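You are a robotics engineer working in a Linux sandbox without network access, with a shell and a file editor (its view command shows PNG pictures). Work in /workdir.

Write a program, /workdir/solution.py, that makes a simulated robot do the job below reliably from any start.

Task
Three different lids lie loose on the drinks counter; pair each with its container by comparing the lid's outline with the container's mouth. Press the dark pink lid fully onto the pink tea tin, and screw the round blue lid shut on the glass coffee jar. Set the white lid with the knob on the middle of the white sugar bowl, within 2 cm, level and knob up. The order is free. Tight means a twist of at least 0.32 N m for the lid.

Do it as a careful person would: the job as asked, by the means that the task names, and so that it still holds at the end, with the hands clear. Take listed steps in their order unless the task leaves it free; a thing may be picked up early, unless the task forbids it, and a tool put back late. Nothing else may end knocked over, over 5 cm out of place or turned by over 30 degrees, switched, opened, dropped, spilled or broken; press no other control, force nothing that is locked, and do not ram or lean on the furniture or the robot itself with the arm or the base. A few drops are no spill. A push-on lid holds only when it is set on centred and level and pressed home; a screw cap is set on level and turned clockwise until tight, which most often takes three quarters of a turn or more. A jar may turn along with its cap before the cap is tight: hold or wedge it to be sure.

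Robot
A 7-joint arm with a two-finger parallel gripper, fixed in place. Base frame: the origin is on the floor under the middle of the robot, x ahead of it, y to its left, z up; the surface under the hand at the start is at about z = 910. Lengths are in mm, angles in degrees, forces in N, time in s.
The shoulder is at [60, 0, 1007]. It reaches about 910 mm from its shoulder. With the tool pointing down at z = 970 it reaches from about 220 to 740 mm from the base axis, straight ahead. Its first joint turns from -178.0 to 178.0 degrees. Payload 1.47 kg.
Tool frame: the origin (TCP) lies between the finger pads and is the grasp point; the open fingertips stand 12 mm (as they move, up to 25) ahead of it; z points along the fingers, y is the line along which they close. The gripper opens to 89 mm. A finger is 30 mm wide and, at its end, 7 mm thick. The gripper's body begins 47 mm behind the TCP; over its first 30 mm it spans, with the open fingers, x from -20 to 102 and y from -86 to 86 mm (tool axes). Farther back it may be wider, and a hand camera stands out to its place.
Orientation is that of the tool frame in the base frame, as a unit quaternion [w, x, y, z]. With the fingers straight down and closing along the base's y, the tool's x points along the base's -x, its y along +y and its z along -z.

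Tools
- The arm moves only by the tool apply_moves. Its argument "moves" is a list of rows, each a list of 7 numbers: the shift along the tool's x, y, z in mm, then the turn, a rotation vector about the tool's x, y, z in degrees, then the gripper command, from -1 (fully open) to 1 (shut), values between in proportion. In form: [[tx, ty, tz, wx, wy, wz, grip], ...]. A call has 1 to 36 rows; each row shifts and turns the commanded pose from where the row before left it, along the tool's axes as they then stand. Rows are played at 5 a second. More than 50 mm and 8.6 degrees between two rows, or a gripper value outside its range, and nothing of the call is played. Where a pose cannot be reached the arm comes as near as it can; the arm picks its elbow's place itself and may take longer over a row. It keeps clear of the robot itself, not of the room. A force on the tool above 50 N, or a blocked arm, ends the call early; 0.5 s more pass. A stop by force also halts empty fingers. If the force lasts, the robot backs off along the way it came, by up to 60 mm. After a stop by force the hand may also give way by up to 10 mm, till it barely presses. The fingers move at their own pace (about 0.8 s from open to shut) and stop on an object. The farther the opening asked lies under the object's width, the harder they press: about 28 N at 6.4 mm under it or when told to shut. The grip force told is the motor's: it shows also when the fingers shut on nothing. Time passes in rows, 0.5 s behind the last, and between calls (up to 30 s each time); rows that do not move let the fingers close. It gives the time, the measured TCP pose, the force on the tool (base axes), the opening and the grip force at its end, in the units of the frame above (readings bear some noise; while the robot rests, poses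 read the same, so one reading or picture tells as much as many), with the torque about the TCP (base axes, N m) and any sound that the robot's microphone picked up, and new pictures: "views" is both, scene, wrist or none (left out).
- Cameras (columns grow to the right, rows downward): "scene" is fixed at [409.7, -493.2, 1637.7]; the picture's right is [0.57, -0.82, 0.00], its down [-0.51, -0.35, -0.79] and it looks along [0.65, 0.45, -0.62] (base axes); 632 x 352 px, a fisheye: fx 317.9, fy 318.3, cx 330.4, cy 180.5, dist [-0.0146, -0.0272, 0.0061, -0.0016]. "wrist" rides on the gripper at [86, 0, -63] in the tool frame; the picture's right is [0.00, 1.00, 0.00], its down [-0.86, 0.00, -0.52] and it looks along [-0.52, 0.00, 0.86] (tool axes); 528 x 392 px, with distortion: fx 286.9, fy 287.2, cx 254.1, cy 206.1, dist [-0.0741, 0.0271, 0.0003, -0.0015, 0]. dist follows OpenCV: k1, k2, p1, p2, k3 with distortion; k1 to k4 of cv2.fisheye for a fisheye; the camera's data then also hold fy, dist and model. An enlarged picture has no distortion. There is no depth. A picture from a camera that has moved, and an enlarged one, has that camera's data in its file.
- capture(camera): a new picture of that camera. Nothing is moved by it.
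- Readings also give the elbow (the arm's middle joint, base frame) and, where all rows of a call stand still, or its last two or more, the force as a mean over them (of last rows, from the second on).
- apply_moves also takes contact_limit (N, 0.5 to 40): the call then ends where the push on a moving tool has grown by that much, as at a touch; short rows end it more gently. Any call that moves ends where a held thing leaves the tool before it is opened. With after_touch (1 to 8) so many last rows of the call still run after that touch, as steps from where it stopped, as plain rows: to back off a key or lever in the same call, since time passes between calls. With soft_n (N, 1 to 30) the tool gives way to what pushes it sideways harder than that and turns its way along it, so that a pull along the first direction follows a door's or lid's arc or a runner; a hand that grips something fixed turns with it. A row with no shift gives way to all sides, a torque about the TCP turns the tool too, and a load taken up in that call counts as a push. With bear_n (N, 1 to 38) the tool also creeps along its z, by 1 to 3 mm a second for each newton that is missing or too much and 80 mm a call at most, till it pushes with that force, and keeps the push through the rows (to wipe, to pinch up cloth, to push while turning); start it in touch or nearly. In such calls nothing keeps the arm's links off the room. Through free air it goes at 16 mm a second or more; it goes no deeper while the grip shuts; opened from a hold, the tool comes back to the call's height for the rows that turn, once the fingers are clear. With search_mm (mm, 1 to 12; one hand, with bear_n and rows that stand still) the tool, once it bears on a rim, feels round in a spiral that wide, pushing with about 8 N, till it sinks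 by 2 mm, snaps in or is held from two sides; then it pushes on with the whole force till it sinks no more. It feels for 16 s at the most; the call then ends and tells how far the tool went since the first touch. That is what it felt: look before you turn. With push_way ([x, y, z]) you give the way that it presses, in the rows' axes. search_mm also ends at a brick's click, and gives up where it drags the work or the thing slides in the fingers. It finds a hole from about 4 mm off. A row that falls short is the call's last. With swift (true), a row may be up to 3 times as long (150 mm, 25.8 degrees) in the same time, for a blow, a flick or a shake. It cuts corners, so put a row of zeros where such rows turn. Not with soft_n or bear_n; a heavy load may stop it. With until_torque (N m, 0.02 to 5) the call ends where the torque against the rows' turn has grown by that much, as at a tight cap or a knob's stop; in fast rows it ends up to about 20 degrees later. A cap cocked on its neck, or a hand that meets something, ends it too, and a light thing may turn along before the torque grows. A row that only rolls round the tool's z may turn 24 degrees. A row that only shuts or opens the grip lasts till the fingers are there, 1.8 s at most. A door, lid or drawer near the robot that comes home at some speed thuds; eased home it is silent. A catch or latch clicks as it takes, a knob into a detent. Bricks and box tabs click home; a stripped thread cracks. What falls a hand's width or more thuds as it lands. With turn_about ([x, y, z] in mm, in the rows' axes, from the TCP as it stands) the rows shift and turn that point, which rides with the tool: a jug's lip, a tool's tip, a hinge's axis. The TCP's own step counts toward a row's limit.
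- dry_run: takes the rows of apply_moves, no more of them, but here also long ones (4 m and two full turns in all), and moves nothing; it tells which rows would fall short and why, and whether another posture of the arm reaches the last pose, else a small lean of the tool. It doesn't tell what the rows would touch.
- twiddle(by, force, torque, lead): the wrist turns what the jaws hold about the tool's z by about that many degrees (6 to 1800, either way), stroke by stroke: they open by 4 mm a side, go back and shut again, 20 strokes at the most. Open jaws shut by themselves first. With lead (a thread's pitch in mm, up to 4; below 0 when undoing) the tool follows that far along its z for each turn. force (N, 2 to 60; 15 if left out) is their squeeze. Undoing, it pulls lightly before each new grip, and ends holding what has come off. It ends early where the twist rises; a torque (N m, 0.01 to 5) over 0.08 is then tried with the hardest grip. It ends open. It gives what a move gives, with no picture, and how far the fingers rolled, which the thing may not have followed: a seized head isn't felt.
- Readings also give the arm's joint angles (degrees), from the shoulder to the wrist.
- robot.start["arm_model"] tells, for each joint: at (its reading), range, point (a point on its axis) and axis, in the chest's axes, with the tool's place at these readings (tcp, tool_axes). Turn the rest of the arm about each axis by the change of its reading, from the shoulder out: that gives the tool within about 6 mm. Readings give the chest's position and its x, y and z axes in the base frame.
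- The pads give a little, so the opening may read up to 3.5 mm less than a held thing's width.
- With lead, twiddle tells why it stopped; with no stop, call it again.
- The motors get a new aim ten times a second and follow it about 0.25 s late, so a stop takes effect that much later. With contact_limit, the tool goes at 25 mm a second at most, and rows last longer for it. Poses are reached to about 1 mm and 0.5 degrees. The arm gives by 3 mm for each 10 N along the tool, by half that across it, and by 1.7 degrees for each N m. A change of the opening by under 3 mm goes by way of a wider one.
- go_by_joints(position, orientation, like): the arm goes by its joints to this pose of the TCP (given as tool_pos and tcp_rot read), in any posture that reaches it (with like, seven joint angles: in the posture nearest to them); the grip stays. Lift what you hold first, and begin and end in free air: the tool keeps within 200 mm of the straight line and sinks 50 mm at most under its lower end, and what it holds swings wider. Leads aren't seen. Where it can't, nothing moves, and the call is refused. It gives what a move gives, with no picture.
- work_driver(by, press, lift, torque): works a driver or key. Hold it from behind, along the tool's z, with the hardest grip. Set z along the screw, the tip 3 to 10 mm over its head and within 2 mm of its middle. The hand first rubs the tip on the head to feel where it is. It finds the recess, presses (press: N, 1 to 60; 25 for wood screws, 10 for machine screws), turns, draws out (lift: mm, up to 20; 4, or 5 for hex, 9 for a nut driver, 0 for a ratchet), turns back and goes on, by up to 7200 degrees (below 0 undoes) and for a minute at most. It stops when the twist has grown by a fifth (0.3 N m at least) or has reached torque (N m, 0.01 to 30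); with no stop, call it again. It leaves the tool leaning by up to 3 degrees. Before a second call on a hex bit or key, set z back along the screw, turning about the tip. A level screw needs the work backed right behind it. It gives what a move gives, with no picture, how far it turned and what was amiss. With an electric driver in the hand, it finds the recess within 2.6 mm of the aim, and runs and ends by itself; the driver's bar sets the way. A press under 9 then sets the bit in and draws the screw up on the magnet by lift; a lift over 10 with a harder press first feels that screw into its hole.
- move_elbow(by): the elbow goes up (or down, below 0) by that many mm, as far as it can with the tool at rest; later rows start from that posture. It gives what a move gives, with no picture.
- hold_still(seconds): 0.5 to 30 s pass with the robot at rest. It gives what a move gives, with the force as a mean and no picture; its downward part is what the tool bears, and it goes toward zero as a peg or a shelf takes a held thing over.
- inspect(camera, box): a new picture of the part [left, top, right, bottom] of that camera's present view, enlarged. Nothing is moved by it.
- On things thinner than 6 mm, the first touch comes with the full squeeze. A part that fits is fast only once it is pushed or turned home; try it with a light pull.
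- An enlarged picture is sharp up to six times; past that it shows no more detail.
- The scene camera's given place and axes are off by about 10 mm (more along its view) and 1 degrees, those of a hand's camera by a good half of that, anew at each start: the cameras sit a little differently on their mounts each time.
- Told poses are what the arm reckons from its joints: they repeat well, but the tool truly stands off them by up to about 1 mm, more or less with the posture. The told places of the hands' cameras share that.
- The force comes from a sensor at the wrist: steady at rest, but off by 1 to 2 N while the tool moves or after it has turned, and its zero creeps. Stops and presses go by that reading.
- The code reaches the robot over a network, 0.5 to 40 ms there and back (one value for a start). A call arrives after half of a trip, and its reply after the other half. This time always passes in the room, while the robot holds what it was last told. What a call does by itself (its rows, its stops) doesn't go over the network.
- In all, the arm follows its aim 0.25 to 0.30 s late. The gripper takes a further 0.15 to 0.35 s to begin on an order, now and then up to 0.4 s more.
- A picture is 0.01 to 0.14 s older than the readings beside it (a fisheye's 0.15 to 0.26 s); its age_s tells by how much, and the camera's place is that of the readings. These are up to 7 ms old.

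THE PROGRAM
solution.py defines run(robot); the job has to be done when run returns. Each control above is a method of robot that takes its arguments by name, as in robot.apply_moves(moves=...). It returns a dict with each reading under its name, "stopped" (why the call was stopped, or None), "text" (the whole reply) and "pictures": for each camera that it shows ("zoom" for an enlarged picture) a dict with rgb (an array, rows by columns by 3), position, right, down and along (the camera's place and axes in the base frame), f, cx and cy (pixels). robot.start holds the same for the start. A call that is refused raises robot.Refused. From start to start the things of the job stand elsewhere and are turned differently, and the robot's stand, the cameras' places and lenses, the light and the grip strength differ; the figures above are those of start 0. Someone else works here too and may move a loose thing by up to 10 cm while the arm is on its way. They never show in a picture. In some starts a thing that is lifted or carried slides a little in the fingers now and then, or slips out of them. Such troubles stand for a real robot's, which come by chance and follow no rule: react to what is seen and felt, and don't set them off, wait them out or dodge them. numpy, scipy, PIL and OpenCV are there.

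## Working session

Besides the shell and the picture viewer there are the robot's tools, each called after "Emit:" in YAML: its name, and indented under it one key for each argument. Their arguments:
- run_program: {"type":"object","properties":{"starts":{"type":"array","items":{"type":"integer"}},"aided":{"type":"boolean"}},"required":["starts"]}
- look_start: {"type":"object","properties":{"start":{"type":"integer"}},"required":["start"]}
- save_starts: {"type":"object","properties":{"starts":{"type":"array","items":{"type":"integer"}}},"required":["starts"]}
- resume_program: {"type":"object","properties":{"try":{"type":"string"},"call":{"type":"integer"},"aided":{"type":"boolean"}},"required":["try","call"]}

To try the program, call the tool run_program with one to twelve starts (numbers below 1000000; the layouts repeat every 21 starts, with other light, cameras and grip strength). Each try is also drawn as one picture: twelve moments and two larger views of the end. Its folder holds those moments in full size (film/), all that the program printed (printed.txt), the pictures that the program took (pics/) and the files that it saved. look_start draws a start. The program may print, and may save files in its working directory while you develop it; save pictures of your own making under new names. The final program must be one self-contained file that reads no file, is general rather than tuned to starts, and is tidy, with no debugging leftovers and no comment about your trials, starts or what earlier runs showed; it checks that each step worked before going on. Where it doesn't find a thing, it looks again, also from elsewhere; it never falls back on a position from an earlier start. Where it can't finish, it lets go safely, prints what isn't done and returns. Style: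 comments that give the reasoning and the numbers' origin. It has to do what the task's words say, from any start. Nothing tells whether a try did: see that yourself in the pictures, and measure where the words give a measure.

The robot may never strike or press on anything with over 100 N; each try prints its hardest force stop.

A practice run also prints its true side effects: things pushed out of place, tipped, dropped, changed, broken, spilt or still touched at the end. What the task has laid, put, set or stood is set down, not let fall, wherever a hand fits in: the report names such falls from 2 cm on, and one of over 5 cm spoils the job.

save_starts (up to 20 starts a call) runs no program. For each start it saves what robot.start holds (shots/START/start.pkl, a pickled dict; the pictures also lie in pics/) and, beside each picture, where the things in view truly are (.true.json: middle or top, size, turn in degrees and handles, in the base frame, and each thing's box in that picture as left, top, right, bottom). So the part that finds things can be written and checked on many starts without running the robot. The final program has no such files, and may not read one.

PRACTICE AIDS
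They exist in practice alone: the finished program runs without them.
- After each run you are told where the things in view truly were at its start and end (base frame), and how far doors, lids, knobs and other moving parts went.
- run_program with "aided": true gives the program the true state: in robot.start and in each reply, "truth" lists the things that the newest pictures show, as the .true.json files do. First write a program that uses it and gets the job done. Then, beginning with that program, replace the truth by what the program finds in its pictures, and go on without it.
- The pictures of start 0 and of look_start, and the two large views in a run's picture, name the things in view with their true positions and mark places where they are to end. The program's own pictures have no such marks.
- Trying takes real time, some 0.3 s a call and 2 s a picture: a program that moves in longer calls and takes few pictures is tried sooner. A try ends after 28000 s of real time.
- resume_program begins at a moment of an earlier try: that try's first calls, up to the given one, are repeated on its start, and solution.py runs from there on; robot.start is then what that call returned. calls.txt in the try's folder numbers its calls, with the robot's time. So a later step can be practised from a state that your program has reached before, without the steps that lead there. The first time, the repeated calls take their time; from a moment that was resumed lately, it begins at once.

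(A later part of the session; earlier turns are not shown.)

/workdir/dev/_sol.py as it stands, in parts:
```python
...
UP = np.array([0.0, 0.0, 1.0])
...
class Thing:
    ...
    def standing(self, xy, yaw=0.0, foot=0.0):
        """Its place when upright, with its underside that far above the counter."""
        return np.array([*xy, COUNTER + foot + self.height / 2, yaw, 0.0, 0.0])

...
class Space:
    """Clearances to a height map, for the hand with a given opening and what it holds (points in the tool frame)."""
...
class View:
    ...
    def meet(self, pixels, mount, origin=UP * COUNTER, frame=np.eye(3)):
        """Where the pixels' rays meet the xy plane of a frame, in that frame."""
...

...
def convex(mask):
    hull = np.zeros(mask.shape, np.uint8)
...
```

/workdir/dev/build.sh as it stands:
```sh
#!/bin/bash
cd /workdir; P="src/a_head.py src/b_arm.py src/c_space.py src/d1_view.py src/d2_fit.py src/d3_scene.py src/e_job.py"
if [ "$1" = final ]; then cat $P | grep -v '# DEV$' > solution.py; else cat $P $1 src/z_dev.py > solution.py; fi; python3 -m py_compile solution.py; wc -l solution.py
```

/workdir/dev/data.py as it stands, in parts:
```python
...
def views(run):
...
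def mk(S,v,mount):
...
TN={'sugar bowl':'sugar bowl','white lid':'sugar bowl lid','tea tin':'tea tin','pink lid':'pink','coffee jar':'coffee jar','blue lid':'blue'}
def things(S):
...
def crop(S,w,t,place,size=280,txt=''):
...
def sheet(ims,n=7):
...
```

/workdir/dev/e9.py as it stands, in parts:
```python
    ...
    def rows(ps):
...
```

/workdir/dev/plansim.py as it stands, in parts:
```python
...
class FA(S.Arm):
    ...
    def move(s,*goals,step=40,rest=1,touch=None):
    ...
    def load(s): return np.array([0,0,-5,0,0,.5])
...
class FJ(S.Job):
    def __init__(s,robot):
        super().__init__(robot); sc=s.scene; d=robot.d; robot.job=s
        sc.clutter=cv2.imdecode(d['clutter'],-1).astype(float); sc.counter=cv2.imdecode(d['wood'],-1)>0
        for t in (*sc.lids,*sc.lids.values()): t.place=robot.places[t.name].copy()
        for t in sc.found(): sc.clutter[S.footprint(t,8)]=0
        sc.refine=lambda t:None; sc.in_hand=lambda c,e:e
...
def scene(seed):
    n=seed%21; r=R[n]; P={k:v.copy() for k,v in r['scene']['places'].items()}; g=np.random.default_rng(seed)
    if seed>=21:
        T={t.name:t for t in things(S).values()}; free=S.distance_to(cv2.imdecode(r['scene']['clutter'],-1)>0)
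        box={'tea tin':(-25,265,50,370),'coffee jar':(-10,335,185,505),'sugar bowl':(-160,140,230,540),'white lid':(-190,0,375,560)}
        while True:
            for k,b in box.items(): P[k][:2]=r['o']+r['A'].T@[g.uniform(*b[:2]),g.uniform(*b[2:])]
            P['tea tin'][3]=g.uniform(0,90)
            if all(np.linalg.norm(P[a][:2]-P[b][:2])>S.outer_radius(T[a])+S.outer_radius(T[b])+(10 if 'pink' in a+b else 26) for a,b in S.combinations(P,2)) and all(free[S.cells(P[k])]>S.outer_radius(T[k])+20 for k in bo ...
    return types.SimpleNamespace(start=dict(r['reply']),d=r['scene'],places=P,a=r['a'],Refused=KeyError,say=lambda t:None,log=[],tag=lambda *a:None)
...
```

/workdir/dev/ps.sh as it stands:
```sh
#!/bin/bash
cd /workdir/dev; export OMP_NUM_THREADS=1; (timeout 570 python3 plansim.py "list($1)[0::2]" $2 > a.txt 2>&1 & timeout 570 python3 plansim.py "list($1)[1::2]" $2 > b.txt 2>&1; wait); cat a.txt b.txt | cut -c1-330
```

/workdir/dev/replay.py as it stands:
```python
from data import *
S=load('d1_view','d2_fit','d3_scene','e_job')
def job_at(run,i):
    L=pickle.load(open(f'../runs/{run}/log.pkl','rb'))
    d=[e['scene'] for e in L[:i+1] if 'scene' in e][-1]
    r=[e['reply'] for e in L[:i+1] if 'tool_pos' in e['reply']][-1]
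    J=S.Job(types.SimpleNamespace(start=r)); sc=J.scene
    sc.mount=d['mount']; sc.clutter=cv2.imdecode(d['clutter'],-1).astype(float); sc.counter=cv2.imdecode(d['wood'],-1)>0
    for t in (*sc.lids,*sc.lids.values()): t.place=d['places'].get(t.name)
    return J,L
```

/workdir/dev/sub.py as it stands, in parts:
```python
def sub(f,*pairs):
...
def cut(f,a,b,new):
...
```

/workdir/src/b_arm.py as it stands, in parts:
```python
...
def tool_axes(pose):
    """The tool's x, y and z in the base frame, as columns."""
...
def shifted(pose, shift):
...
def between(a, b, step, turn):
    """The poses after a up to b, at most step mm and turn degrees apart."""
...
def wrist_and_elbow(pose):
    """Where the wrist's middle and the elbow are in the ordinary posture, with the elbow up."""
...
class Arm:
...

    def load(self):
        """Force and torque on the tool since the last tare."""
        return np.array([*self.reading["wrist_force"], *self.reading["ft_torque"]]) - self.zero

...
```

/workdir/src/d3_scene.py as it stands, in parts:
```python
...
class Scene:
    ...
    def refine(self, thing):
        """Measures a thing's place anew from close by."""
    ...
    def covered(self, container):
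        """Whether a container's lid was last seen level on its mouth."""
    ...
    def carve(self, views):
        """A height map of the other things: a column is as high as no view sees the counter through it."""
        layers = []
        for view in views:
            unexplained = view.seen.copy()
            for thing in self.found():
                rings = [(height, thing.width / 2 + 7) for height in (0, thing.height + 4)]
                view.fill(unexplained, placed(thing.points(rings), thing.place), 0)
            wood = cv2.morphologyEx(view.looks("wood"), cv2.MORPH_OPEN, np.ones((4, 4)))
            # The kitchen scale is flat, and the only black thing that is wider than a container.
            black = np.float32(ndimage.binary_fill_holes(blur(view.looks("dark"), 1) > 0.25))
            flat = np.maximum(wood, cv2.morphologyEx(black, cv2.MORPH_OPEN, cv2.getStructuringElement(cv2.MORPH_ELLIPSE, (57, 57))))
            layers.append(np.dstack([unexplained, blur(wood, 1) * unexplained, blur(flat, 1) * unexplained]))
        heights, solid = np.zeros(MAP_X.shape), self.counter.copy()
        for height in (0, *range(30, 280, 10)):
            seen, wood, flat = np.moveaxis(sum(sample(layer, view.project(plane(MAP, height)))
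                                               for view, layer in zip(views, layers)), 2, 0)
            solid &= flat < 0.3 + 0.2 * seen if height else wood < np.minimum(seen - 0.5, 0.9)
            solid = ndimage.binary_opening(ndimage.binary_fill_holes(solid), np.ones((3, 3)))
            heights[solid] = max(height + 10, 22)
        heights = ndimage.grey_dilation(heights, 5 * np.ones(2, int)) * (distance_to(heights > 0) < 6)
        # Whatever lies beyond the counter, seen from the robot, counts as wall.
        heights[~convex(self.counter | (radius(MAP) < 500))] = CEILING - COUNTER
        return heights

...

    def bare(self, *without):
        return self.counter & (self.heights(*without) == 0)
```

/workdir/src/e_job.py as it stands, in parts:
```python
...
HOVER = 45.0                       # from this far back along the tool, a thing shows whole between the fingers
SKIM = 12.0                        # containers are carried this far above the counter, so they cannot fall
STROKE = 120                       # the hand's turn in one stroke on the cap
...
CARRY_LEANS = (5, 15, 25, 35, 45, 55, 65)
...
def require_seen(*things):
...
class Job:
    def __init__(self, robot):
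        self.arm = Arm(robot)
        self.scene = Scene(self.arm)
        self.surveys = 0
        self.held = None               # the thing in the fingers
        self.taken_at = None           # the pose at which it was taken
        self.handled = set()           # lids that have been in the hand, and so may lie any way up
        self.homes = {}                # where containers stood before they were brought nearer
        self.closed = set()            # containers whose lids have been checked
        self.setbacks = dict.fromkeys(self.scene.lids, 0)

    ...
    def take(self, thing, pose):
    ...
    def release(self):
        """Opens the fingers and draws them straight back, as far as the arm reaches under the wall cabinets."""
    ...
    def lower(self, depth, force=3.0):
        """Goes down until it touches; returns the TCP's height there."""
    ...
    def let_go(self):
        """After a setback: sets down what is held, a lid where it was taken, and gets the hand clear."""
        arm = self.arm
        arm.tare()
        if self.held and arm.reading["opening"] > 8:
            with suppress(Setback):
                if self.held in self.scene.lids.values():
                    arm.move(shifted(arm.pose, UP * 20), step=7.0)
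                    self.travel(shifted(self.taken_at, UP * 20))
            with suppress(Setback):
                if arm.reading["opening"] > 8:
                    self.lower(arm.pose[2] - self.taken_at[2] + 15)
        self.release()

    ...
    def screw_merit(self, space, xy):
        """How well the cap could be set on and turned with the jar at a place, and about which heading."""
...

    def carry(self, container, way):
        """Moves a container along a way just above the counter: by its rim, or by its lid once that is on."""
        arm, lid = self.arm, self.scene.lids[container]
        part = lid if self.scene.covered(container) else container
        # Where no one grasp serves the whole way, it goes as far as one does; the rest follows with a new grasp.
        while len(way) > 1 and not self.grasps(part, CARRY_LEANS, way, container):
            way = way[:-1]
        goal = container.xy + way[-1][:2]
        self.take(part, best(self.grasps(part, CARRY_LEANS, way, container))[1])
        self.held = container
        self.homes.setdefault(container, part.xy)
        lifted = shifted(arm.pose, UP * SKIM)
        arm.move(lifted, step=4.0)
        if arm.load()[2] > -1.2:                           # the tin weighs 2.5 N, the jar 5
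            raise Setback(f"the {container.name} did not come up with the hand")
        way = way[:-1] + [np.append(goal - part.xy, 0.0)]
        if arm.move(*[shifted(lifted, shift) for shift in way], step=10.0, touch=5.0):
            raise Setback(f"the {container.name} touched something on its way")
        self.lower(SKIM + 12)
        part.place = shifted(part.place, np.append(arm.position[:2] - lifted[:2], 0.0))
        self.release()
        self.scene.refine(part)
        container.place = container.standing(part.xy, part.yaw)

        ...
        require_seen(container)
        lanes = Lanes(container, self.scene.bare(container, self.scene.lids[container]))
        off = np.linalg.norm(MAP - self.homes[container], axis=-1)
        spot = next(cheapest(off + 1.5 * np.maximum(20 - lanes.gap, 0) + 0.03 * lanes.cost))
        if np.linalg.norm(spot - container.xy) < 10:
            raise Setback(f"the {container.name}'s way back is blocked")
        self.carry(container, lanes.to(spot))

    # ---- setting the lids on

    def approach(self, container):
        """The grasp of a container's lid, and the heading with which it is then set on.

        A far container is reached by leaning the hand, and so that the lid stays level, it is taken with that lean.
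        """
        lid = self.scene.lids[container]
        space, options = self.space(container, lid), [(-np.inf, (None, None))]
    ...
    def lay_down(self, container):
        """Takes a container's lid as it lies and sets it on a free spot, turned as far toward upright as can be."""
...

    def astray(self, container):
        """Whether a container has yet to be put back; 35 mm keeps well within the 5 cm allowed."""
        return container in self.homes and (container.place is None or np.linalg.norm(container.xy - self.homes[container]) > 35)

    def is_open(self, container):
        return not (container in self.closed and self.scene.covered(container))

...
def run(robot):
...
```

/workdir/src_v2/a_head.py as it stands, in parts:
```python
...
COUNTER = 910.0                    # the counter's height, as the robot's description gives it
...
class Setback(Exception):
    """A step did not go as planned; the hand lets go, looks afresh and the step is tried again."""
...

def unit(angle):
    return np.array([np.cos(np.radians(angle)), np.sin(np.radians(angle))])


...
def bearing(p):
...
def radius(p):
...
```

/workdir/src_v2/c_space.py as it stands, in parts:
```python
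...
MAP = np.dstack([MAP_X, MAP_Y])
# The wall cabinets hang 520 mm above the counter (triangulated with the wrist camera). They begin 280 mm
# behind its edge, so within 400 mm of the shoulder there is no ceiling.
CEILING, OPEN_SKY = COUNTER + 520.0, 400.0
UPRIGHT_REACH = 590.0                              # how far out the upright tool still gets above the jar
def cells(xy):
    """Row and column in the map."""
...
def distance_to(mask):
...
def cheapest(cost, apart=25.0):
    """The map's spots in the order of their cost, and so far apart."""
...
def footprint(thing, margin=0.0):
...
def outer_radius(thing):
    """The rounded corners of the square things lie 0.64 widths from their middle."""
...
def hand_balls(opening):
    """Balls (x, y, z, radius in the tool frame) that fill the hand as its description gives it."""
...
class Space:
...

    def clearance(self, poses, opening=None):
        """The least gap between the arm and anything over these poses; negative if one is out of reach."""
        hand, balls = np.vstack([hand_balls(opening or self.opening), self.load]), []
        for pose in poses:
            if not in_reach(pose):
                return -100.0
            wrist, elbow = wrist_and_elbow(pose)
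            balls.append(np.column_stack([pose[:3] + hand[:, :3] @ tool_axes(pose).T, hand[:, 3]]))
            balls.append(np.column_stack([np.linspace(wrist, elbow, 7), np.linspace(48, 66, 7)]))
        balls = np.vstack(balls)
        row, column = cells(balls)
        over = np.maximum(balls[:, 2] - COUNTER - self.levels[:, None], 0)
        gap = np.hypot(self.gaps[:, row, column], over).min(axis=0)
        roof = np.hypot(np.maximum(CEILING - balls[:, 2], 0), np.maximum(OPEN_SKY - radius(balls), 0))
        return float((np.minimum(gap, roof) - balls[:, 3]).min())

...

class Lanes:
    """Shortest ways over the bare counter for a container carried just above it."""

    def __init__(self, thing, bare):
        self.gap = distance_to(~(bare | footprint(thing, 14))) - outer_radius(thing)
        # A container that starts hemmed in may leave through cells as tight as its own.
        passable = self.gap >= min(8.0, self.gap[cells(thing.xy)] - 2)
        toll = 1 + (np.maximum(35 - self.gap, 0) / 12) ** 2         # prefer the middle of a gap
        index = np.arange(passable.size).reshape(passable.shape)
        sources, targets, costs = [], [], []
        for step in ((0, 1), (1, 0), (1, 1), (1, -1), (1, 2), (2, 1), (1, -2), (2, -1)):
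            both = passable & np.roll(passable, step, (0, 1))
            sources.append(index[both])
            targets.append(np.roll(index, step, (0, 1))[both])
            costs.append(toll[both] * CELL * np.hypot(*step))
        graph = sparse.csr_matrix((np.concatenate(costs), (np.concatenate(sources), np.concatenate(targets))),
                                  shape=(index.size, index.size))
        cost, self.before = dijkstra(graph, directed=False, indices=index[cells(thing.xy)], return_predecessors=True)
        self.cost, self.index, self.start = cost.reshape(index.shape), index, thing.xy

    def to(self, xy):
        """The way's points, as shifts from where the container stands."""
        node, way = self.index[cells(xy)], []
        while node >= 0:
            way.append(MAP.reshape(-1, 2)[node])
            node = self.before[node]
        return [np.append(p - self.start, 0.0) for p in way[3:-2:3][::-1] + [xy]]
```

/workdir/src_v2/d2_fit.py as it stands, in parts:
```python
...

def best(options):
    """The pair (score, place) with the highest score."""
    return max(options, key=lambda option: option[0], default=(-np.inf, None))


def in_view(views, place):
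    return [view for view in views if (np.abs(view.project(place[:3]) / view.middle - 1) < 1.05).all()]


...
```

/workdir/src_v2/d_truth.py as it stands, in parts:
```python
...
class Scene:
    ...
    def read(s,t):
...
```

View /workdir/dev/m.png

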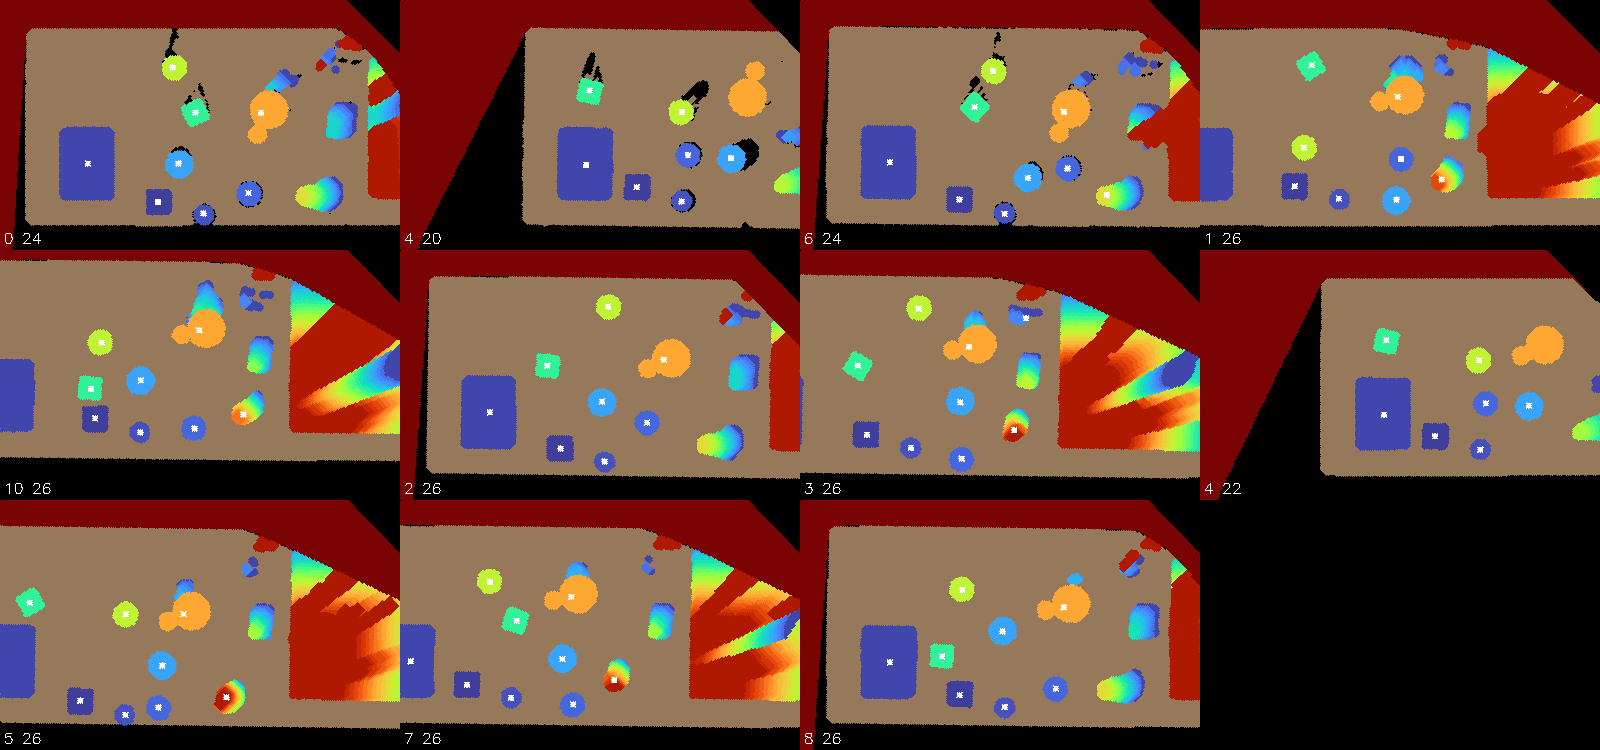

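```bash
cd /workdir/dev && cat > e5.py <<'E'
from sub import *
sub('c_space.py',("so within 400 mm of the shoulder","so within 450 mm of the shoulder"),("COUNTER + 520.0, 400.0","COUNTER + 520.0, 450.0"))
cut('c_space.py','    def clearance(self','\n\nclass Lanes','''    def clearances(self, poses, opening=None):
        """The least gap between the arm and anything at each pose; negative if one of them is out of reach."""
        if not all(map(in_reach, poses)):
            return np.full(len(poses), -100.0)
        hand, balls = np.vstack([hand_balls(opening or self.opening), self.load]), []
        for pose in poses:
            forearm = np.column_stack([np.linspace(*wrist_and_elbow(pose), 7), np.linspace(48, 66, 7)])
            balls.append(np.vstack([np.column_stack([pose[:3] + hand[:, :3] @ tool_axes(pose).T, hand[:, 3]]), forearm]))
        balls = np.array(balls)
        row, column = cells(balls)
        over = np.maximum(balls[..., 2] - COUNTER - self.levels[:, None, None], 0)
        gap = np.hypot(self.gaps[:, row, column], over).min(axis=0)
        roof = np.hypot(np.maximum(CEILING - balls[..., 2], 0), np.maximum(OPEN_SKY - radius(balls), 0))
        return (np.minimum(gap, roof) - balls[..., 3]).min(axis=1)

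    def clearance(self, poses, opening=None):
        return float(self.clearances(poses, opening).min())

    def route(self, start, goal):
        """The roomiest of the short ways between two poses: straight, over the top, or drawn in toward the shoulder."""
        ways = [[start, goal]]
        for inward, height in product((1000, 580, 500, 420, 340), (0, 130, 170, 205, 250)):
            a, b = start.copy(), goal.copy()
            a[2] = max(a[2], COUNTER + height, min(goal[2], COUNTER + 205))
            b[2] = max(b[2], COUNTER + height, min(start[2], COUNTER + 205))
            drawn = [shifted(p, np.append(unit(bearing(p)) * min(inward - radius(p), 0), 0)) for p in (a, b)]
            # Far out, the hand can only rise as it draws in.
            ways.append([start, *filter(in_reach, [a, *drawn, b]), goal])
        options = []
        for way in ways:
            legs = [(a, b) for a, b in zip(way, way[1:]) if not np.allclose(a, b)] or [(start, goal)]
            gaps = self.clearances([start] + [pose for a, b in legs for pose in between(a, b, 15.0, 8.0)])
            if gaps[1:].min() >= max(min(5.0, gaps[0] - 2, gaps[-1] - 2), -20):
                options.append((-np.sum(1 + (np.maximum(30 - gaps, 0) / 4) ** 2), [b for _, b in legs]))
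        if not options:
            raise Setback("there is no clear way for the hand")
        return best(options)[1]
''')
cut('d2_fit.py','def best(options)','def in_view','')
sub('a_head.py',('''def unit(angle):''','''def best(options):
    """The pair (score, choice) with the highest score."""
    return max(options, key=lambda option: option[0], default=(-np.inf, None))


def unit(angle):'''))
sub('c_space.py',('''        if not all(map(in_reach, poses)):
            return np.full(len(poses), -100.0)
''',''),("negative if one of them is out of reach","negative where that is out of reach"),
("        return (np.minimum(gap, roof) - balls[..., 3]).min(axis=1)","        return np.where([*map(in_reach, poses)], (np.minimum(gap, roof) - balls[..., 3]).min(axis=1), -100.0)"),
("        return float(self.clearances(poses, opening).min())","        return float(self.clearances(poses, opening).min()) if all(map(in_reach, poses)) else -100.0"),
("if gaps[1:].min() >= max(min(5.0, gaps[0] - 2, gaps[-1] - 2), -20):","if gaps[1:].min() >= min([5.0] + [gap - 2 for gap in gaps[[0, -1]] if gap > -100]):"))
sub('d3_scene.py',('''        # Whatever lies beyond''','''        # Right under the lookouts, the views tell little about height; things there count as no higher than the jar.
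        heights = np.where(radius(MAP) < 480, np.minimum(heights, self.jar.height), heights)
        # Whatever lies beyond'''))
E
python3 e5.py; sed -i "s/sc.counter=cv2.imdecode(d\['wood'\],-1)>0/sc.counter=S.convex(cv2.imdecode(d['wood'],-1)>0); sc.clutter=np.where(S.radius(S.MAP)<480,np.minimum(sc.clutter,163),sc.clutter)/" plansim.py; ./build.sh;  ./ps.sh "range(21)" v
```

```text
1502 solution.py
0 10s [white  0/0][pink l 97/10][coffee -0/25][blue l 0/0][blue l 0/25]
2 8s [white  0/0][pink l 6/0][coffee 0/35][blue l 0/0][blue l 0/35]
4 9s [white  0/10][pink l 61/10][coffee 0/25][blue l 0/0][blue l 0/25]
6 10s [white  0/0][pink l 7/0][coffee 0/25][blue l 60/0][blue l 15/25]
8 10s [white  0/0][pink l -83/0][coffee 0/25][blue l 0/0][blue l 0/25]
10 10s [white  0/0][pink l -151/0][coffee 0/25][blue l -30/0][blue l 0/25]
12 9s [white  75/0][pink l 155/0][coffee 0/25][blue l -30/0][blue l 0/25]
14 9s [white  30/0][pink l 13/0]!the pink lid had to be moved to where the hand has room; <close/set_on>[coffee 0/25][blue l -45/0][blue l 0/25][pink l 90/50]
16 9s [white  15/0][pink l 7/10][coffee -0/25][blue l 120/0][blue l 0/25]
18 9s [white  0/0][pink l -14/20][coffee 0/25][blue l -30/0][blue l 0/25]
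20 9s [white  0/0][pink l 14/20][coffee 15/55][blue l 0/0][blue l -0/55]
1 6s [white  -30/0][pink l 34/30][blue l 0/0]
3 11s [white  0/0][pink l 43/10][coffee 45/45][blue l 0/0][blue l 45/45]
5 7s [white  60/0][pink l 43/30][blue l 0/0]
7 10s [white  15/0][pink l 42/0][coffee -0/25][blue l 0/0][blue l -0/25]
9 9s [white  30/0][pink l 18/30][coffee 0/45][blue l -30/0][blue l 0/45]
11 10s [white  45/0][pink l 24/20][coffee -0/65][blue l 0/0][blue l -0/45]
13 9s [white  -15/0][pink l 19/10][coffee 0/35][blue l 0/0][blue l 0/35]
15 11s [white  0/20][pink l -24/10][coffee -0/45][blue l 0/0][blue l 0/45]
17 10s [white  0/0][pink l 23/0][coffee 0/35][blue l 0/0][blue l 0/35]
19 10s [white  15/0][pink l -67/0][coffee 45/25][blue l -30/0][blue l 30/25]
```

```bash
cd /workdir/dev && ./ps.sh "range(21,120)"
```

```text
35 11s [white  0/10][pink l -77/30][coffee 60/65][blue l 0/0][blue l -15/25]!no clear way for the hand; <survey/travel/route>!no clear way for the hand; <survey/travel/route>!no clear way for the hand; <survey/travel/route>!no clear way for the hand; <survey/travel/route>!no clear way for the hand; <survey/travel/route>
61 7s [white  0/0][pink l 23/20]!no clear way for the hand; <close/set_on/travel/route>[blue l 0/0][pink l 23/20]!no clear way for the hand; <close/set_on/travel/route>Not done: the tea tin is not closed; 
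73 14s [white  -45/0][pink l -151/0]!no way to bring the coffee jar within reach; <close/bring_near>!no way to bring the coffee jar within reach; <close/bring_near>Not done: the coffee jar is not closed; 
91 8s [white  0/0][pink l 42/30]!no clear way for the hand; <close/bring_near/carry/take/take/hover/travel/route>!no clear way for the hand; <close/bring_near/carry/take/take/hover/travel/route>Not done: the coffee jar is not closed; 
119 24s [white  30/0][pink l -77/0]!no way to bring the coffee jar within reach; <close/bring_near>!no way to bring the coffee jar within reach; <close/bring_near>Not done: the coffee jar is not closed; 
40 11s [white  0/0][pink l 23/20][coffee 60/55][blue l 0/0][blue l 30/25]!no clear way for the hand; <survey/travel/route>
60 8s !no clear way for the hand; <close/set_on/hover/travel/route>[pink l -14/30][blue l 0/0]!no clear way for the hand; <close/set_on/hover/travel/route>Not done: the sugar bowl is not closed; 
```

```bash
cd /workdir/dev && cat > t2.py <<'E'
from plansim import *
S.ATTEMPTS=1; ims=[]
def pic(J,txt,pts=()):
    H=J.scene.heights(); wood=J.scene.counter
    im=cv2.applyColorMap(np.uint8(np.clip(H*.85,0,255)),cv2.COLORMAP_TURBO); im[H==0]=0; im[wood&(H==0)]=(90,120,150)
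    im[np.abs(S.radius(S.MAP)-575)<2.5]//=2
    for p in pts: y,x=S.cells(p); y2,x2=S.cells(p[:2]-S.unit(p[3])*100); cv2.line(im,(int(x),int(y)),(int(x2),int(y2)),(255,255,255))
    A=cv2.getRotationMatrix2D((192,210),J.arm.robot.a+90,1.6); A[:,2]+=[170-192,300-210]
    im=cv2.warpAffine(im,A,(400,250),flags=0); cv2.putText(im,txt,(3,243),0,.5,(255,255,255)); ims.append(im)
r0=S.Space.route
def route(s,a,b):
    try: return r0(s,a,b)
    except S.Setback:
        print(seed,a,b,s.clearance([a]),s.clearance([b])); pic(rb.job,str(seed),(a,b)); raise SystemExit
S.Space.route=route
for seed in eval(sys.argv[1]):
    np.random.seed(seed); rb=scene(seed)
    try: S.run(rb); pic(rb.job,str(seed))
    except SystemExit: pass
sheet(ims,4)
E
python3 t2.py 35,61,73,91,119,40,60
```

```text
[white  0/10][pink l -77/30][coffee 60/65][blue l 0/0][blue l -15/25]35 [ 430.8   605.74 1119.74   25.76   25.  ] [ 258.4   324.1  1150.     58.53    0.  ] 9.805767647418236 33.026661927610775
[white  0/0][pink l 23/20]61 [431.15 132.48 956.99  42.34  20.  ] [ 632.62  433.17 1066.99   29.15   20.  ] 58.56435615197455 9.5
[white  -45/0][pink l -151/0]Setback: there is no way to bring the coffee jar within reach
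<close/bring_near>Not done: the coffee jar is not closed
[white  0/0][pink l 42/30]91 [ 440.    0. 1150.    0.    0.] [ 631.48  462.28 1111.63   38.97   25.  ] 33.026661927610775 16.92279585993788
[white  30/0][pink l -77/0]Setback: there is no way to bring the coffee jar within reach
<close/bring_near>Not done: the coffee jar is not closed
[white  0/0][pink l 23/20][coffee 60/55][blue l 0/0][blue l 30/25]40 [ 520.77  539.11 1119.74   78.55   25.  ] [ 306.89  288.87 1150.     49.48    0.  ] 16.00004335951371 33.02666192761083
60 [ 250.   -329.09 1150.    300.      0.  ] [ 278.58 -644.87 1019.32  -71.28   10.  ] 33.026661927610775 26.474492185362305
```

View /workdir/dev/m.png

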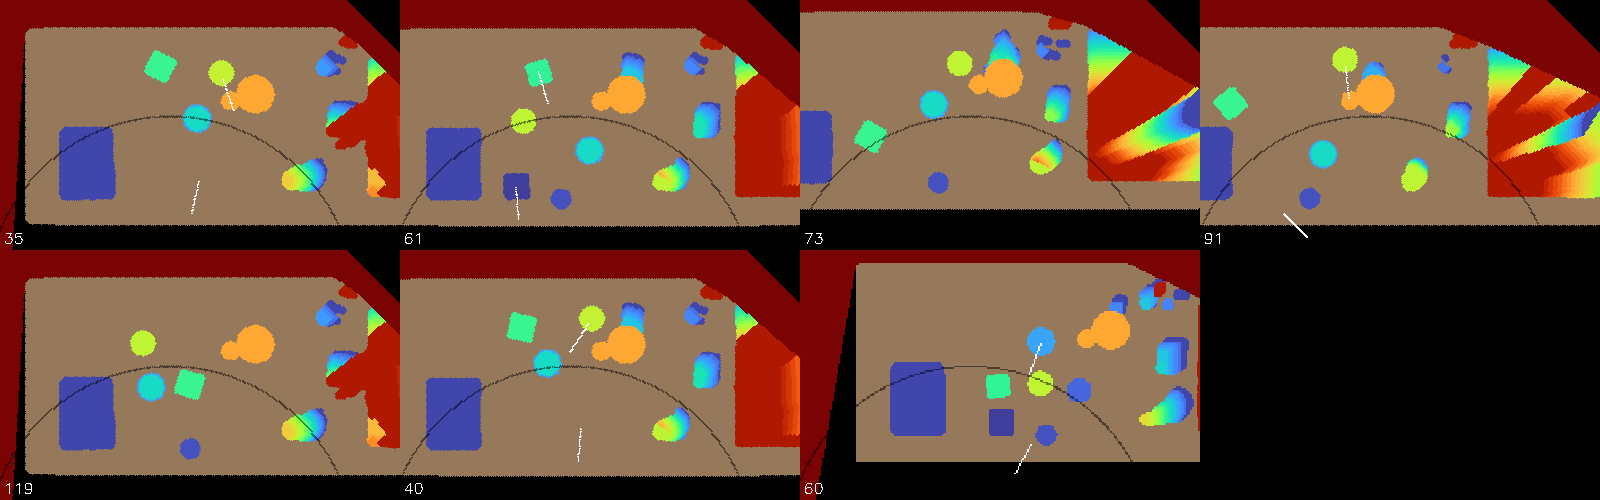

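```bash
cd /workdir/dev && cat > e6.py <<'E'
from sub import *
sub('c_space.py',('''        if not options:
            raise Setback("there is no clear way for the hand")
        return best(options)[1]
''','''        return best(options)[1] or self.detour(start, goal)

    def detour(self, start, goal):
        """Grows a tree of clear legs from each end toward random poses, until the two trees meet."""
        ends, scale = np.array([start, goal]), np.array([1, 1, 1, 1.5, 3])     # what a degree moves the hand, in mm
        tight = self.clearances(ends)

        def clear_part(a, b):
            # Away from the ends, which may be tight, a leg has to keep 12 mm off everything.
            poses = np.array(between(a, b, 10.0, 5.0))
            least = np.minimum((tight - 2 + 0.1 * np.linalg.norm((poses[:, None] - ends) * scale, axis=-1)).min(axis=1), 12)
            return [a, *poses[np.cumprod(self.clearances(poses) >= least) > 0]][-1]

        random, trees = np.random.default_rng(0), [[[start]], [[goal]]]
        for count in range(600):
            target = ends[random.integers(2)] + random.normal(size=5) * [100, 100, 50, 35, 15]
            for tree in trees[::1 if count % 2 else -1]:
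                way = min(tree, key=lambda way: np.linalg.norm((way[-1] - target) * scale))
                target = clear_part(way[-1], target)
                tree.append([*way, target])
            if np.allclose(trees[0][-1][-1], trees[1][-1][-1]):
                left, way = trees[0][-1][1:] + trees[1][-1][::-1], [start]
                while left:                                # leave out the corners that can be cut
                    far = max(i for i, pose in enumerate(left) if i == 0 or np.allclose(clear_part(way[-1], pose), pose))
                    way, left = [*way, left[far]], left[far + 1:]
                return way[1:]
        raise Setback("there is no clear way for the hand")
'''),
('''        roof = np.hypot(''','''        gap = np.where(balls[..., 2] - balls[..., 3] < COUNTER - 8, -50, gap)
        roof = np.hypot('''))
cut('c_space.py','class Lanes','        toll =','''class Lanes:
    """Shortest ways over the counter for the jar, lifted over whatever is no higher than `over`."""

    def __init__(self, thing, heights, over):
        self.gap = distance_to((heights > over) & ~footprint(thing, 14)) - outer_radius(thing)
        passable = self.gap >= 8
''')
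sub('c_space.py',("self.cost, self.index, self.start = cost.reshape(index.shape), index, thing.xy","self.cost, self.index, self.start, self.over = cost.reshape(index.shape), index, thing.xy, over"),
("as shifts from where the container stands","as shifts from where the jar stands"),
("        return [np.append(p - self.start, 0.0) for p in way[3:-2:3][::-1] + [xy]]","        shifts = [np.append(p - self.start, self.over) for p in [self.start, *way[3:-2:3][::-1], xy]]\n        return shifts + [shifts[-1] * [1, 1, 0]]"))
cut('e_job.py','    def carry(self','    # ---- setting the lids on','''    def jar_handle(self):
        """The jar is carried by its rim, or by its cap once that is on."""
        return self.scene.lids[self.scene.jar] if self.scene.covered(self.scene.jar) else self.scene.jar

    def carry(self, cost, worth):
        """Carries the jar to a cheap spot on a map of costs that is also worth something, as low as there is a way."""
        scene, jar, part = self.scene, self.scene.jar, self.jar_handle()
        heights = np.where(scene.counter, scene.heights(jar, part), np.inf)
        room = distance_to(heights > 0) - outer_radius(jar)
        for over in (0, 28, 120):                          # over nothing, over the scale and lids, over the tin
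            lanes, options = Lanes(jar, heights, over), []
            total = np.where(room >= 6, cost(lanes.cost, room), np.inf)
            for spot in islice(cheapest(total, 20), 40):
                way, value = lanes.to(spot), worth(spot)
                grasps = self.grasps(part, CARRY_LEANS, way, jar) if value > 0 else []
                if grasps:
                    options.append((value + best(grasps)[0] - total[cells(spot)], (best(grasps)[1], way)))
                if len(options) == 8:
                    break
            if options:
                return self.move_jar(*best(options)[1])
        raise Setback(f"there is no way to carry the {jar.name}")

    def move_jar(self, grasp, way):
        arm, jar, part = self.arm, self.scene.jar, self.jar_handle()
        planned = jar.xy
        self.take(part, grasp)
        self.held = jar
        if self.jar_home is None:
            self.jar_home = part.xy
        lifted = shifted(arm.pose, UP * SKIM)
        arm.move(lifted, step=4.0)
        if arm.load()[2] > -2.5:                           # half its weight
            raise Setback(f"the {jar.name} did not come up with the hand")
        if arm.move(*[shifted(lifted, shift + [*planned - part.xy, 0]) for shift in way], step=10.0, touch=5.0):
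            raise Setback(f"the {jar.name} touched something or slipped on its way")
        self.lower(SKIM + 12)
        part.place = shifted(part.place, np.append(arm.position[:2] - lifted[:2], 0.0))
        self.release()
        self.scene.refine(part)
        jar.place = jar.standing(part.xy)

    def bring_near(self, jar):
        """Makes sure that the upright tool can work on the jar."""
        cap = self.scene.lids[jar]
        if self.screw_merit(self.space(jar, cap), jar.xy)[0] > 5 and radius(jar.xy) < UPRIGHT_REACH + 8:
            return
        if self.scene.covered(jar):
            self.lay_down(jar)                             # a loose cap is in the way of the grip on the rim
        # Keep room round the jar, and leave room for the hand that is to take its cap.
        crowding = np.maximum(150 - np.linalg.norm(MAP - cap.xy, axis=-1), 0)
        crowding[(radius(MAP) > UPRIGHT_REACH - 15) | (radius(MAP) < 380)] = np.inf
        space = self.space(jar, cap)
        self.carry(lambda length, room: 0.2 * (length + crowding) + 0.8 * np.maximum(35 - room, 0),
                   lambda spot: self.screw_merit(space, spot)[0] - 8)

    def put_back(self, jar):
        """Returns the jar to where it stood, or as near to that as there is room."""
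        require_seen(jar)
        off = np.linalg.norm(MAP - self.jar_home, axis=-1)
        off[off > NEAR_HOME - 6] = np.inf
        self.carry(lambda length, room: off + 1.5 * np.maximum(20 - room, 0) + 0.03 * length, lambda spot: 1.0)

''')
cut('d3_scene.py','\n    def bare(self','','\n\n')
cut('e_job.py','    def astray(self','    def is_open','''    def astray(self, container):
        """Whether this is the jar, and it has yet to be put back."""
        return (container is self.scene.jar and self.jar_home is not None
                and (container.place is None or np.linalg.norm(container.xy - self.jar_home) > NEAR_HOME))

''')
sub('e_job.py',("        self.homes = {}                # where containers stood before they were brought nearer","        self.jar_home = None           # where the jar stood before it was brought nearer"),
("SKIM = 12.0                        # containers are carried this far above the counter, so they cannot fall","SKIM = 12.0                        # the jar is carried only this far above the counter, so it cannot fall far\nNEAR_HOME = 40.0                   # it is put back at least this near to its place; 5 cm are allowed"))
E
python3 e6.py; ./build.sh; python3 - <<'E'
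s=open('plansim.py').read()
s=s.replace("    if seed>=21:","""    if seed>=2100:
        T={t.name:t for t in things(S).values()}; free=S.distance_to(cv2.imdecode(r['scene']['clutter'],-1)>0); inside=S.distance_to(~S.convex(cv2.imdecode(r['scene']['wood'],-1)>0))
        k='sugar bowl' if seed<4200 else g.choice(list(P)); p0=P[k][:2].copy()
        for _ in range(500):
            P[k][:2]=p0+g.uniform(55,100)*S.unit(g.uniform(0,360))
            if all(np.linalg.norm(P[k][:2]-P[b][:2])>S.outer_radius(T[k])+S.outer_radius(T[b])+10 for b in P if b!=k) and min(free[S.cells(P[k])],inside[S.cells(P[k])])>S.outer_radius(T[k])+8: break
        else: P[k][:2]=p0
    elif seed>=21:""")
open('plansim.py','w').write(s)
E
./ps.sh "[35,61,73,91,119,40,60,11,14,20]" v; ./ps.sh "range(2100,2184)"
```

```text
1527 solution.py
35 13s [white  0/10][pink l -77/30][coffee 60/65][blue l 0/0][blue l -15/25]
73 39s [white  -45/0][pink l -151/0]!no way to carry the coffee jar; <close/bring_near/carry>!no way to carry the coffee jar; <close/bring_near/carry>Not done: the coffee jar is not closed; 
119 35s [white  30/0][pink l -77/0][coffee 0/25][blue l 0/0][blue l -0/25]
60 21s [white  -60/10][pink l -14/30][blue l 0/0]
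Traceback (most recent call last):
  File "/workdir/dev/plansim.py", line 58, in <module>
    with contextlib.redirect_stdout(f): S.run(rb)
                                        ~~~~~^^^^
  File "/workdir/dev/_sol.py", line 1488, in run
    step(container)
    ~~~~^^^^^^^^^^^
  File "/workdir/dev/_sol.py", line 1451, in close
    self.set_on(container)
    ~~~~~~~~~~~^^^^^^^^^^^
  File "/workdir/dev/_sol.py", line 1243, in set_on
    self.lay_down(container)
    ~~~~~~~~~~~~~^^^^^^^^^^^
  File "/workdir/dev/_sol.py", line 1413, in lay_down
    room = np.minimum(distance_to(self.scene.heights(lid) > 40), distance_to(~self.scene.bare(lid)) + 50)
                                                                              ^^^^^^^^^^^^^^^
AttributeError: 'Scene' object has no attribute 'bare'. Did you mean: 'carve'?
61 7s [white  0/0][pink l 23/20][blue l 0/0]
91 17s [white  0/0][pink l 42/30][coffee -15/35][blue l 0/0][blue l -15/35]
40 13s [white  0/0][pink l 23/20][coffee 60/55][blue l 0/0][blue l 30/25]
11 9s [white  45/0][pink l 24/20][coffee 0/55][blue l 0/0][blue l -0/45]
20 9s [white  0/0][pink l 14/20][coffee 15/55][blue l 0/0][blue l -0/55]
Traceback (most recent call last):
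  File "/workdir/dev/plansim.py", line 58, in <module>
    with contextlib.redirect_stdout(f): S.run(rb)
                                        ~~~~~^^^^
  File "/workdir/dev/_sol.py", line 1488, in run
    step(container)
    ~~~~^^^^^^^^^^^
  File "/workdir/dev/_sol.py", line 1451, in close
    self.set_on(container)
    ~~~~~~~~~~~^^^^^^^^^^^
  File "/workdir/dev/_sol.py", line 1243, in set_on
    self.lay_down(container)
    ~~~~~~~~~~~~~^^^^^^^^^^^
  File "/workdir/dev/_sol.py", line 1413, in lay_down
    room = np.minimum(distance_to(self.scene.heights(lid) > 40), distance_to(~self.scene.bare(lid)) + 50)
                                                                              ^^^^^^^^^^^^^^^
AttributeError: 'Scene' object has no attribute 'bare'. Did you mean: 'carve'?
Traceback (most recent call last):
  File "/workdir/dev/plansim.py", line 58, in <module>
    with contextlib.redirect_stdout(f): S.run(rb)
                                        ~~~~~^^^^
  File "/workdir/dev/_sol.py", line 1488, in run
    step(container)
    ~~~~^^^^^^^^^^^
  File "/workdir/dev/_sol.py", line 1451, in close
    self.set_on(container)
    ~~~~~~~~~~~^^^^^^^^^^^
  File "/workdir/dev/_sol.py", line 1243, in set_on
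    self.lay_down(container)
    ~~~~~~~~~~~~~^^^^^^^^^^^
  File "/workdir/dev/_sol.py", line 1413, in lay_down
    room = np.minimum(distance_to(self.scene.heights(lid) > 40), distance_to(~self.scene.bare(lid)) + 50)
                                                                              ^^^^^^^^^^^^^^^
AttributeError: 'Scene' object has no attribute 'bare'. Did you mean: 'carve'?
```

```bash
cd /workdir/dev && cat > e7.py <<'E'
from sub import *
sub('e_job.py',('''        room = np.minimum(distance_to(self.scene.heights(lid) > 40), distance_to(~self.scene.bare(lid)) + 50)
''','''        heights = self.scene.heights(lid)
        room = np.minimum(distance_to(heights > 40), distance_to((heights > 0) | ~self.scene.counter) + 50)
'''),
('''        if arm.move(*[shifted(lifted, shift + [*planned - part.xy, 0]) for shift in way], step=10.0, touch=5.0):
''','''        poses = [shifted(lifted, shift + [*planned - part.xy, 0]) for shift in way]
        if arm.move(*poses, step=10.0, touch=5.0):
            if way[0][2] > 0 and arm.holds():              # it cannot be set down on what it is lifted over
                passed = np.argmin([np.linalg.norm(pose - arm.pose) for pose in poses])
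                arm.move(*poses[:passed][::-1], lifted, step=10.0)
'''),('if self.held and arm.reading["opening"] > 8:','if self.held and arm.holds():'),('''                if arm.reading["opening"] > 8:''','''                if arm.holds():'''))
sub('b_arm.py',('''    def load(self):''','''    def holds(self):
        """Whether the shut fingers are still on something; the thinnest, the knob, is 18 mm wide."""
        return self.reading["opening"] > 8

    def load(self):'''))
E
python3 e7.py; ./build.sh; ./ps.sh "range(2100,2184)"; cd ..; python3 dev/show.py 029_start13 140 146 'coffee jar' | cut -c1-250;  python3 dev/show.py 029_start15 136 141 'coffee jar' | cut -c1-250; python3 dev/show.py 029_start15 186 192 blue 'coffee jar'| cut -c1-250; python3 dev/show.py 029_start12 220 241 'sugar bowl lid'| cut -c1-250
```

```text
1536 solution.py
2114 17s [white  45/0][pink l 13/0]!the pink lid had to be moved to where the hand has room; <close/set_on>[coffee 0/25][blue l 0/0][blue l 0/25][pink l -90/50]
2156 10s [white  30/0][pink l -77/0]!the pink lid had to be moved to where the hand has room; <close/set_on>[coffee 0/25][blue l 15/0][blue l 0/25][pink l 0/0]!the pink lid had to be moved to where the hand has room; <close/set_on>Not done: the tea tin is not closed; 
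2135 13s [white  30/0][pink l 13/0]!the pink lid had to be moved to where the hand has room; <close/set_on>[coffee 0/25][blue l 0/0][blue l 0/25][pink l 0/0]!the pink lid had to be moved to where the hand has room; <close/set_on>Not done: the tea tin is not closed; 
2177 12s [white  30/0][pink l 13/0]!the pink lid had to be moved to where the hand has room; <close/set_on>[coffee 0/25][blue l 15/0][blue l 0/25][pink l -90/50]
140 carry/take/grip 2  t247.6 [618.2,524.2,1071.6] F[-0.6,0.1,0.1] T[-0.02,-0.05,-0.01] o58.4 g27.6   | [620,527,991] y-62.0 t0
141 bring_near/carry/move 4  t249.0 [618.5,524.7,1082.8] F[0.2,0,-5.3] T[0,0.01,0.01] o58.4 g27.1   | [620,527,1003] y-62.0 t0
142 bring_near/carry/move 28 {'contact_limit': 5.0} t258.2 [540.4,334.2,1086.7] F[-0.5,-0.5,-2.9] T[-0.05,0.05,0] o58.4 g28.2  stopped in row 26: the force on the tool changed by as much as was asked | [542,336,992] y-65.0 t1
143 run/let_go/tare hold_still {'seconds': 0.5} t259.2 [540.6,334.5,1088.1] F[-0.1,0.1,-5] T[-0.03,0.01,-0.01] o58.4 g27.5   | [542,336,993] y-65.0 t0
144 let_go/lower/move 17 {'contact_limit': 3.0} t260.5 [541,334.3,1086.5] F[0.1,-0.5,-2.8] T[0,-0.03,0] o58.4 g28.2  stopped in row 4: the force on the tool changed by as much as was asked | [543,336,992] y-65.0 t0
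145 let_go/release/grip 2  t262.0 [541,334.3,1086.4] F[-0.2,0.1,0.1] T[-0.03,-0.01,-0.02] o88.8 g0.1   | [543,336,991] y-65.0 t0
136 bring_near/carry/move 4  t231.9 [708.3,-441.5,1082.3] F[-0.1,0,-5.2] T[0,-0.01,0] o58.8 g27.5   | [712,-444,1002] y-103.0 t1
137 bring_near/carry/move 36 {'contact_limit': 5.0} t242.7 [479.4,-523.4,1083.9] F[0.6,0.1,0] T[0.02,0.04,-0.01] o61.2 g0.3  stopped in row 31: the force on the tool changed by as much as was asked | [483,-525,991] y-104.0 t0
138 run/let_go/tare hold_still {'seconds': 0.5} t243.7 [479.5,-522.5,1084.2] F[0.9,1.1,3.5] T[0.04,-0.01,-0.01] o58.4 g27.0   | [483,-525,992] y-104.0 t0
139 let_go/lower/move 15 {'contact_limit': 3.0} t244.9 [479.8,-522.4,1084.2] F[0.9,0.3,1.3] T[0.01,0.01,0.01] o58.4 g27.6  stopped in row 4: the force on the tool changed by as much as was asked | [483,-525,992] y-104.0 t0
140 let_go/release/grip 2  t246.5 [479.1,-523,1084.5] F[-0.1,0.4,0] T[-0.03,-0.01,-0.04] o88.9 g0.0   | [483,-525,991] y-104.0 t0
186 set_on/release/move 5  t333.8 [315.9,-516.1,1122.7] F[0,0.1,0] T[-0.01,-0.01,-0.01] o88.9 g0.0   | [314,-512,1066] y-15.0 t0 | [314,-512,991] y-104.0 t0
187 hover/travel/move 2  t334.9 [314.5,-514.3,1118.5] F[0,0.2,0.2] T[-0.05,-0.01,0] o88.9 g0.0   | [314,-512,1066] y-15.0 t0 | [314,-512,991] y-104.0 t0
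188 hover/refine/look capture {'camera': 'wrist'} | [314,-512,1066] y-15.0 t0 | [314,-512,991] y-104.0 t0
189 close/hover/move 2  t335.9 [310.5,-509,1118.2] F[0.4,0.3,-0.2] T[-0.04,0.07,-0.01] o88.9 g0.0   | [314,-512,1066] y-15.0 t0 | [314,-512,991] y-104.0 t0
190 hover/refine/look capture {'camera': 'wrist'} | [314,-512,1066] y-15.0 t0 | [314,-512,991] y-104.0 t0
191 run/let_go/tare hold_still {'seconds': 0.5} t337.0 [310.5,-509.2,1118.3] F[0.3,0.2,0.1] T[-0.03,0.04,0] o88.9 g0.1   | [314,-512,1066] y-15.0 t0 | [314,-512,991] y-104.0 t0
220 survey/swing/move 4  t359.8 [377.4,85.3,1330.2] F[0.1,-0.1,0] T[0.01,0.01,0.02] o88.7 g0.0   | [651,91,928] y-30.0 t0
221 run/survey/look capture {'camera': 'wrist'} | [651,91,928] y-30.0 t0
222 survey/swing/move 12  t362.9 [276,-250.9,1330.4] F[0.4,0,0.2] T[0.02,0.06,-0.01] o88.7 g0.0   | [651,91,928] y-30.0 t0
223 run/survey/look capture {'camera': 'wrist'} | [651,91,928] y-30.0 t0
224 survey/swing/move 4  t364.3 [205.6,-314.1,1375.8] F[0.3,0,-0.1] T[-0.02,0,-0.03] o88.7 g0.1   | [651,91,928] y-30.0 t0
225 run/survey/look capture {'camera': 'wrist'} | [651,91,928] y-30.0 t0
226 travel/swing/move 11  t375.1 [220.6,-345.6,1150.6] F[0.3,0.1,-0.2] T[0,0.03,-0.01] o88.7 g0.1   | [651,91,928] y-30.0 t0
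227 examine/travel/move 15  t379.0 [648.7,91.9,1015.2] F[0.1,-0.1,0.2] T[0.03,0.02,0] o88.7 g0.1   | [651,91,928] y-30.0 t0
228 make_ready/examine/look capture {'camera': 'wrist'} | [651,91,928] y-30.0 t0
229 examine/travel/move 12  t382.1 [648.6,91.4,1015.3] F[0.3,0,-0.3] T[0.02,0.05,-0.02] o88.7 g0.0   | [651,91,928] y-30.0 t0
230 make_ready/examine/look capture {'camera': 'wrist'} | [651,91,928] y-30.0 t0
231 examine/travel/move 12  t385.2 [648.8,91.8,1015.5] F[0.2,0,-0.4] T[-0.01,0.03,0] o88.7 g0.0   | [651,91,928] y-30.0 t0
232 make_ready/examine/look capture {'camera': 'wrist'} | [651,91,928] y-30.0 t0
233 feel_top/travel/move 18  t390.0 [648.5,91.5,993.9] F[0.4,0.1,-0.2] T[-0.01,0.05,0] o88.7 g0.0   | [676,127,928] y-28.0 t0
234 examine/feel_top/grip 2  t392.0 [648.7,91.4,994.1] F[0.2,-0.2,-0.1] T[0.03,0.03,0] o2.0 g0.1   | [692,150,928] y-29.0 t0
235 examine/feel_top/move 17 {'contact_limit': 2.5} t395.9 [648.9,91.5,963.8] F[0,0,0] T[-0.01,0,0] o2.0 g0.1   | [692,150,928] y-29.0 t0
236 examine/feel_top/move 4  t397.3 [648.7,91.4,994.8] F[-0.2,0.1,-0.1] T[-0.02,-0.03,-0.01] o2.0 g0.0   | [692,150,928] y-29.0 t0
237 examine/feel_top/grip 2  t399.3 [648.6,91.4,994.8] F[0.1,0.2,-0.1] T[-0.05,0.01,0] o88.7 g0.1   | [692,150,928] y-29.0 t0
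238 hover/travel/move 10  t402.3 [605.1,108.4,966.2] F[0.2,0,0] T[-0.02,0.02,0.01] o88.7 g0.1   | [692,150,928] y-29.0 t0
239 hover/refine/look capture {'camera': 'wrist'} | [692,150,928] y-29.0 t0
240 run/let_go/tare hold_still {'seconds': 0.5} t403.3 [605.1,108.6,966.2] F[0.1,-0.2,0.2] T[0.01,0.04,0.03] o88.7 g0.1   | [692,150,928] y-29.0 t0
```

```bash
cd /workdir/dev && cat > ref.py <<'E'
# statistics of the logged estimates against the truth; shows the worst
from data import *; import sys
S=load('d1_view','d2_fit','d3_scene'); T={t.name:t for t in things(S).values()}; rows=[]
for r in [p.split('/')[-1] for a in sys.argv[1:] for p in sorted(glob.glob('../runs/'+a+'*'))]:
    L=pickle.load(open(f'../runs/{r}/log.pkl','rb')); V={v['i']:v for v in views(r)}
    m=[e['scene']['mount'] for e in L if 'scene' in e][0]
    for i,e in enumerate(L):
        if 'est' in e and e['est'][0] is not None:
            kind,n=e['tags'][0].split(' ',1); p,s=e['est']; k=e['truth'].get(TN[n])
            if k is None: continue
            d=np.linalg.norm(p[:2]-k['centre'][:2])
            rows.append((kind+' '+n,d,s,r,i,crop(S,mk(S,V[i],m),T[n],p,220,f'{r} {i} d{d:.1f} s{s:.2f}') if d>1.8 or s<.62 else None))
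for k in sorted({x[0] for x in rows}):
    d,s=np.array([x[1:3] for x in rows if x[0]==k and x[1]<25]).T; print(f'{k:20} n{len(d)} d {np.percentile(d,[50,90,100])} s {np.percentile(s,[0,10,50])}')
bad=sorted([x for x in rows if x[5] is not None and x[1]<25],key=lambda x:-x[1]+5*x[2]+(x[0]=='refine coffee jar'))
sheet([x[5] for x in bad[:21]])
E
python3 ref.py 024 029
```

```text
examine blue lid     n2 d [0.76 0.96 1.01] s [1. 1. 1.]
examine pink lid     n1 d [0.92 0.92 0.92] s [0.94 0.94 0.94]
examine white lid    n4 d [1.36 1.69 1.76] s [0.7  0.79 1.  ]
held blue lid        n18 d [0.75 1.03 1.42] s [0.54 0.68 0.87]
held pink lid        n17 d [0.76 1.21 1.71] s [0.67 0.71 0.85]
held white lid       n19 d [0.89 1.22 1.95] s [0.69 0.71 0.77]
refine blue lid      n138 d [1.07 2.08 4.29] s [0.46 0.64 0.87]
refine coffee jar    n54 d [0.88 1.77 2.69] s [0.56 0.63 0.81]
refine pink lid      n72 d [1.06 1.7  2.72] s [0.68 0.82 0.92]
refine sugar bowl    n21 d [0.68 1.53 1.74] s [0.75 0.78 0.86]
refine tea tin       n40 d [0.78 1.57 2.03] s [0.62 0.72 0.81]
refine white lid     n40 d [0.76 1.33 2.22] s [0.64 0.66 1.  ]
```

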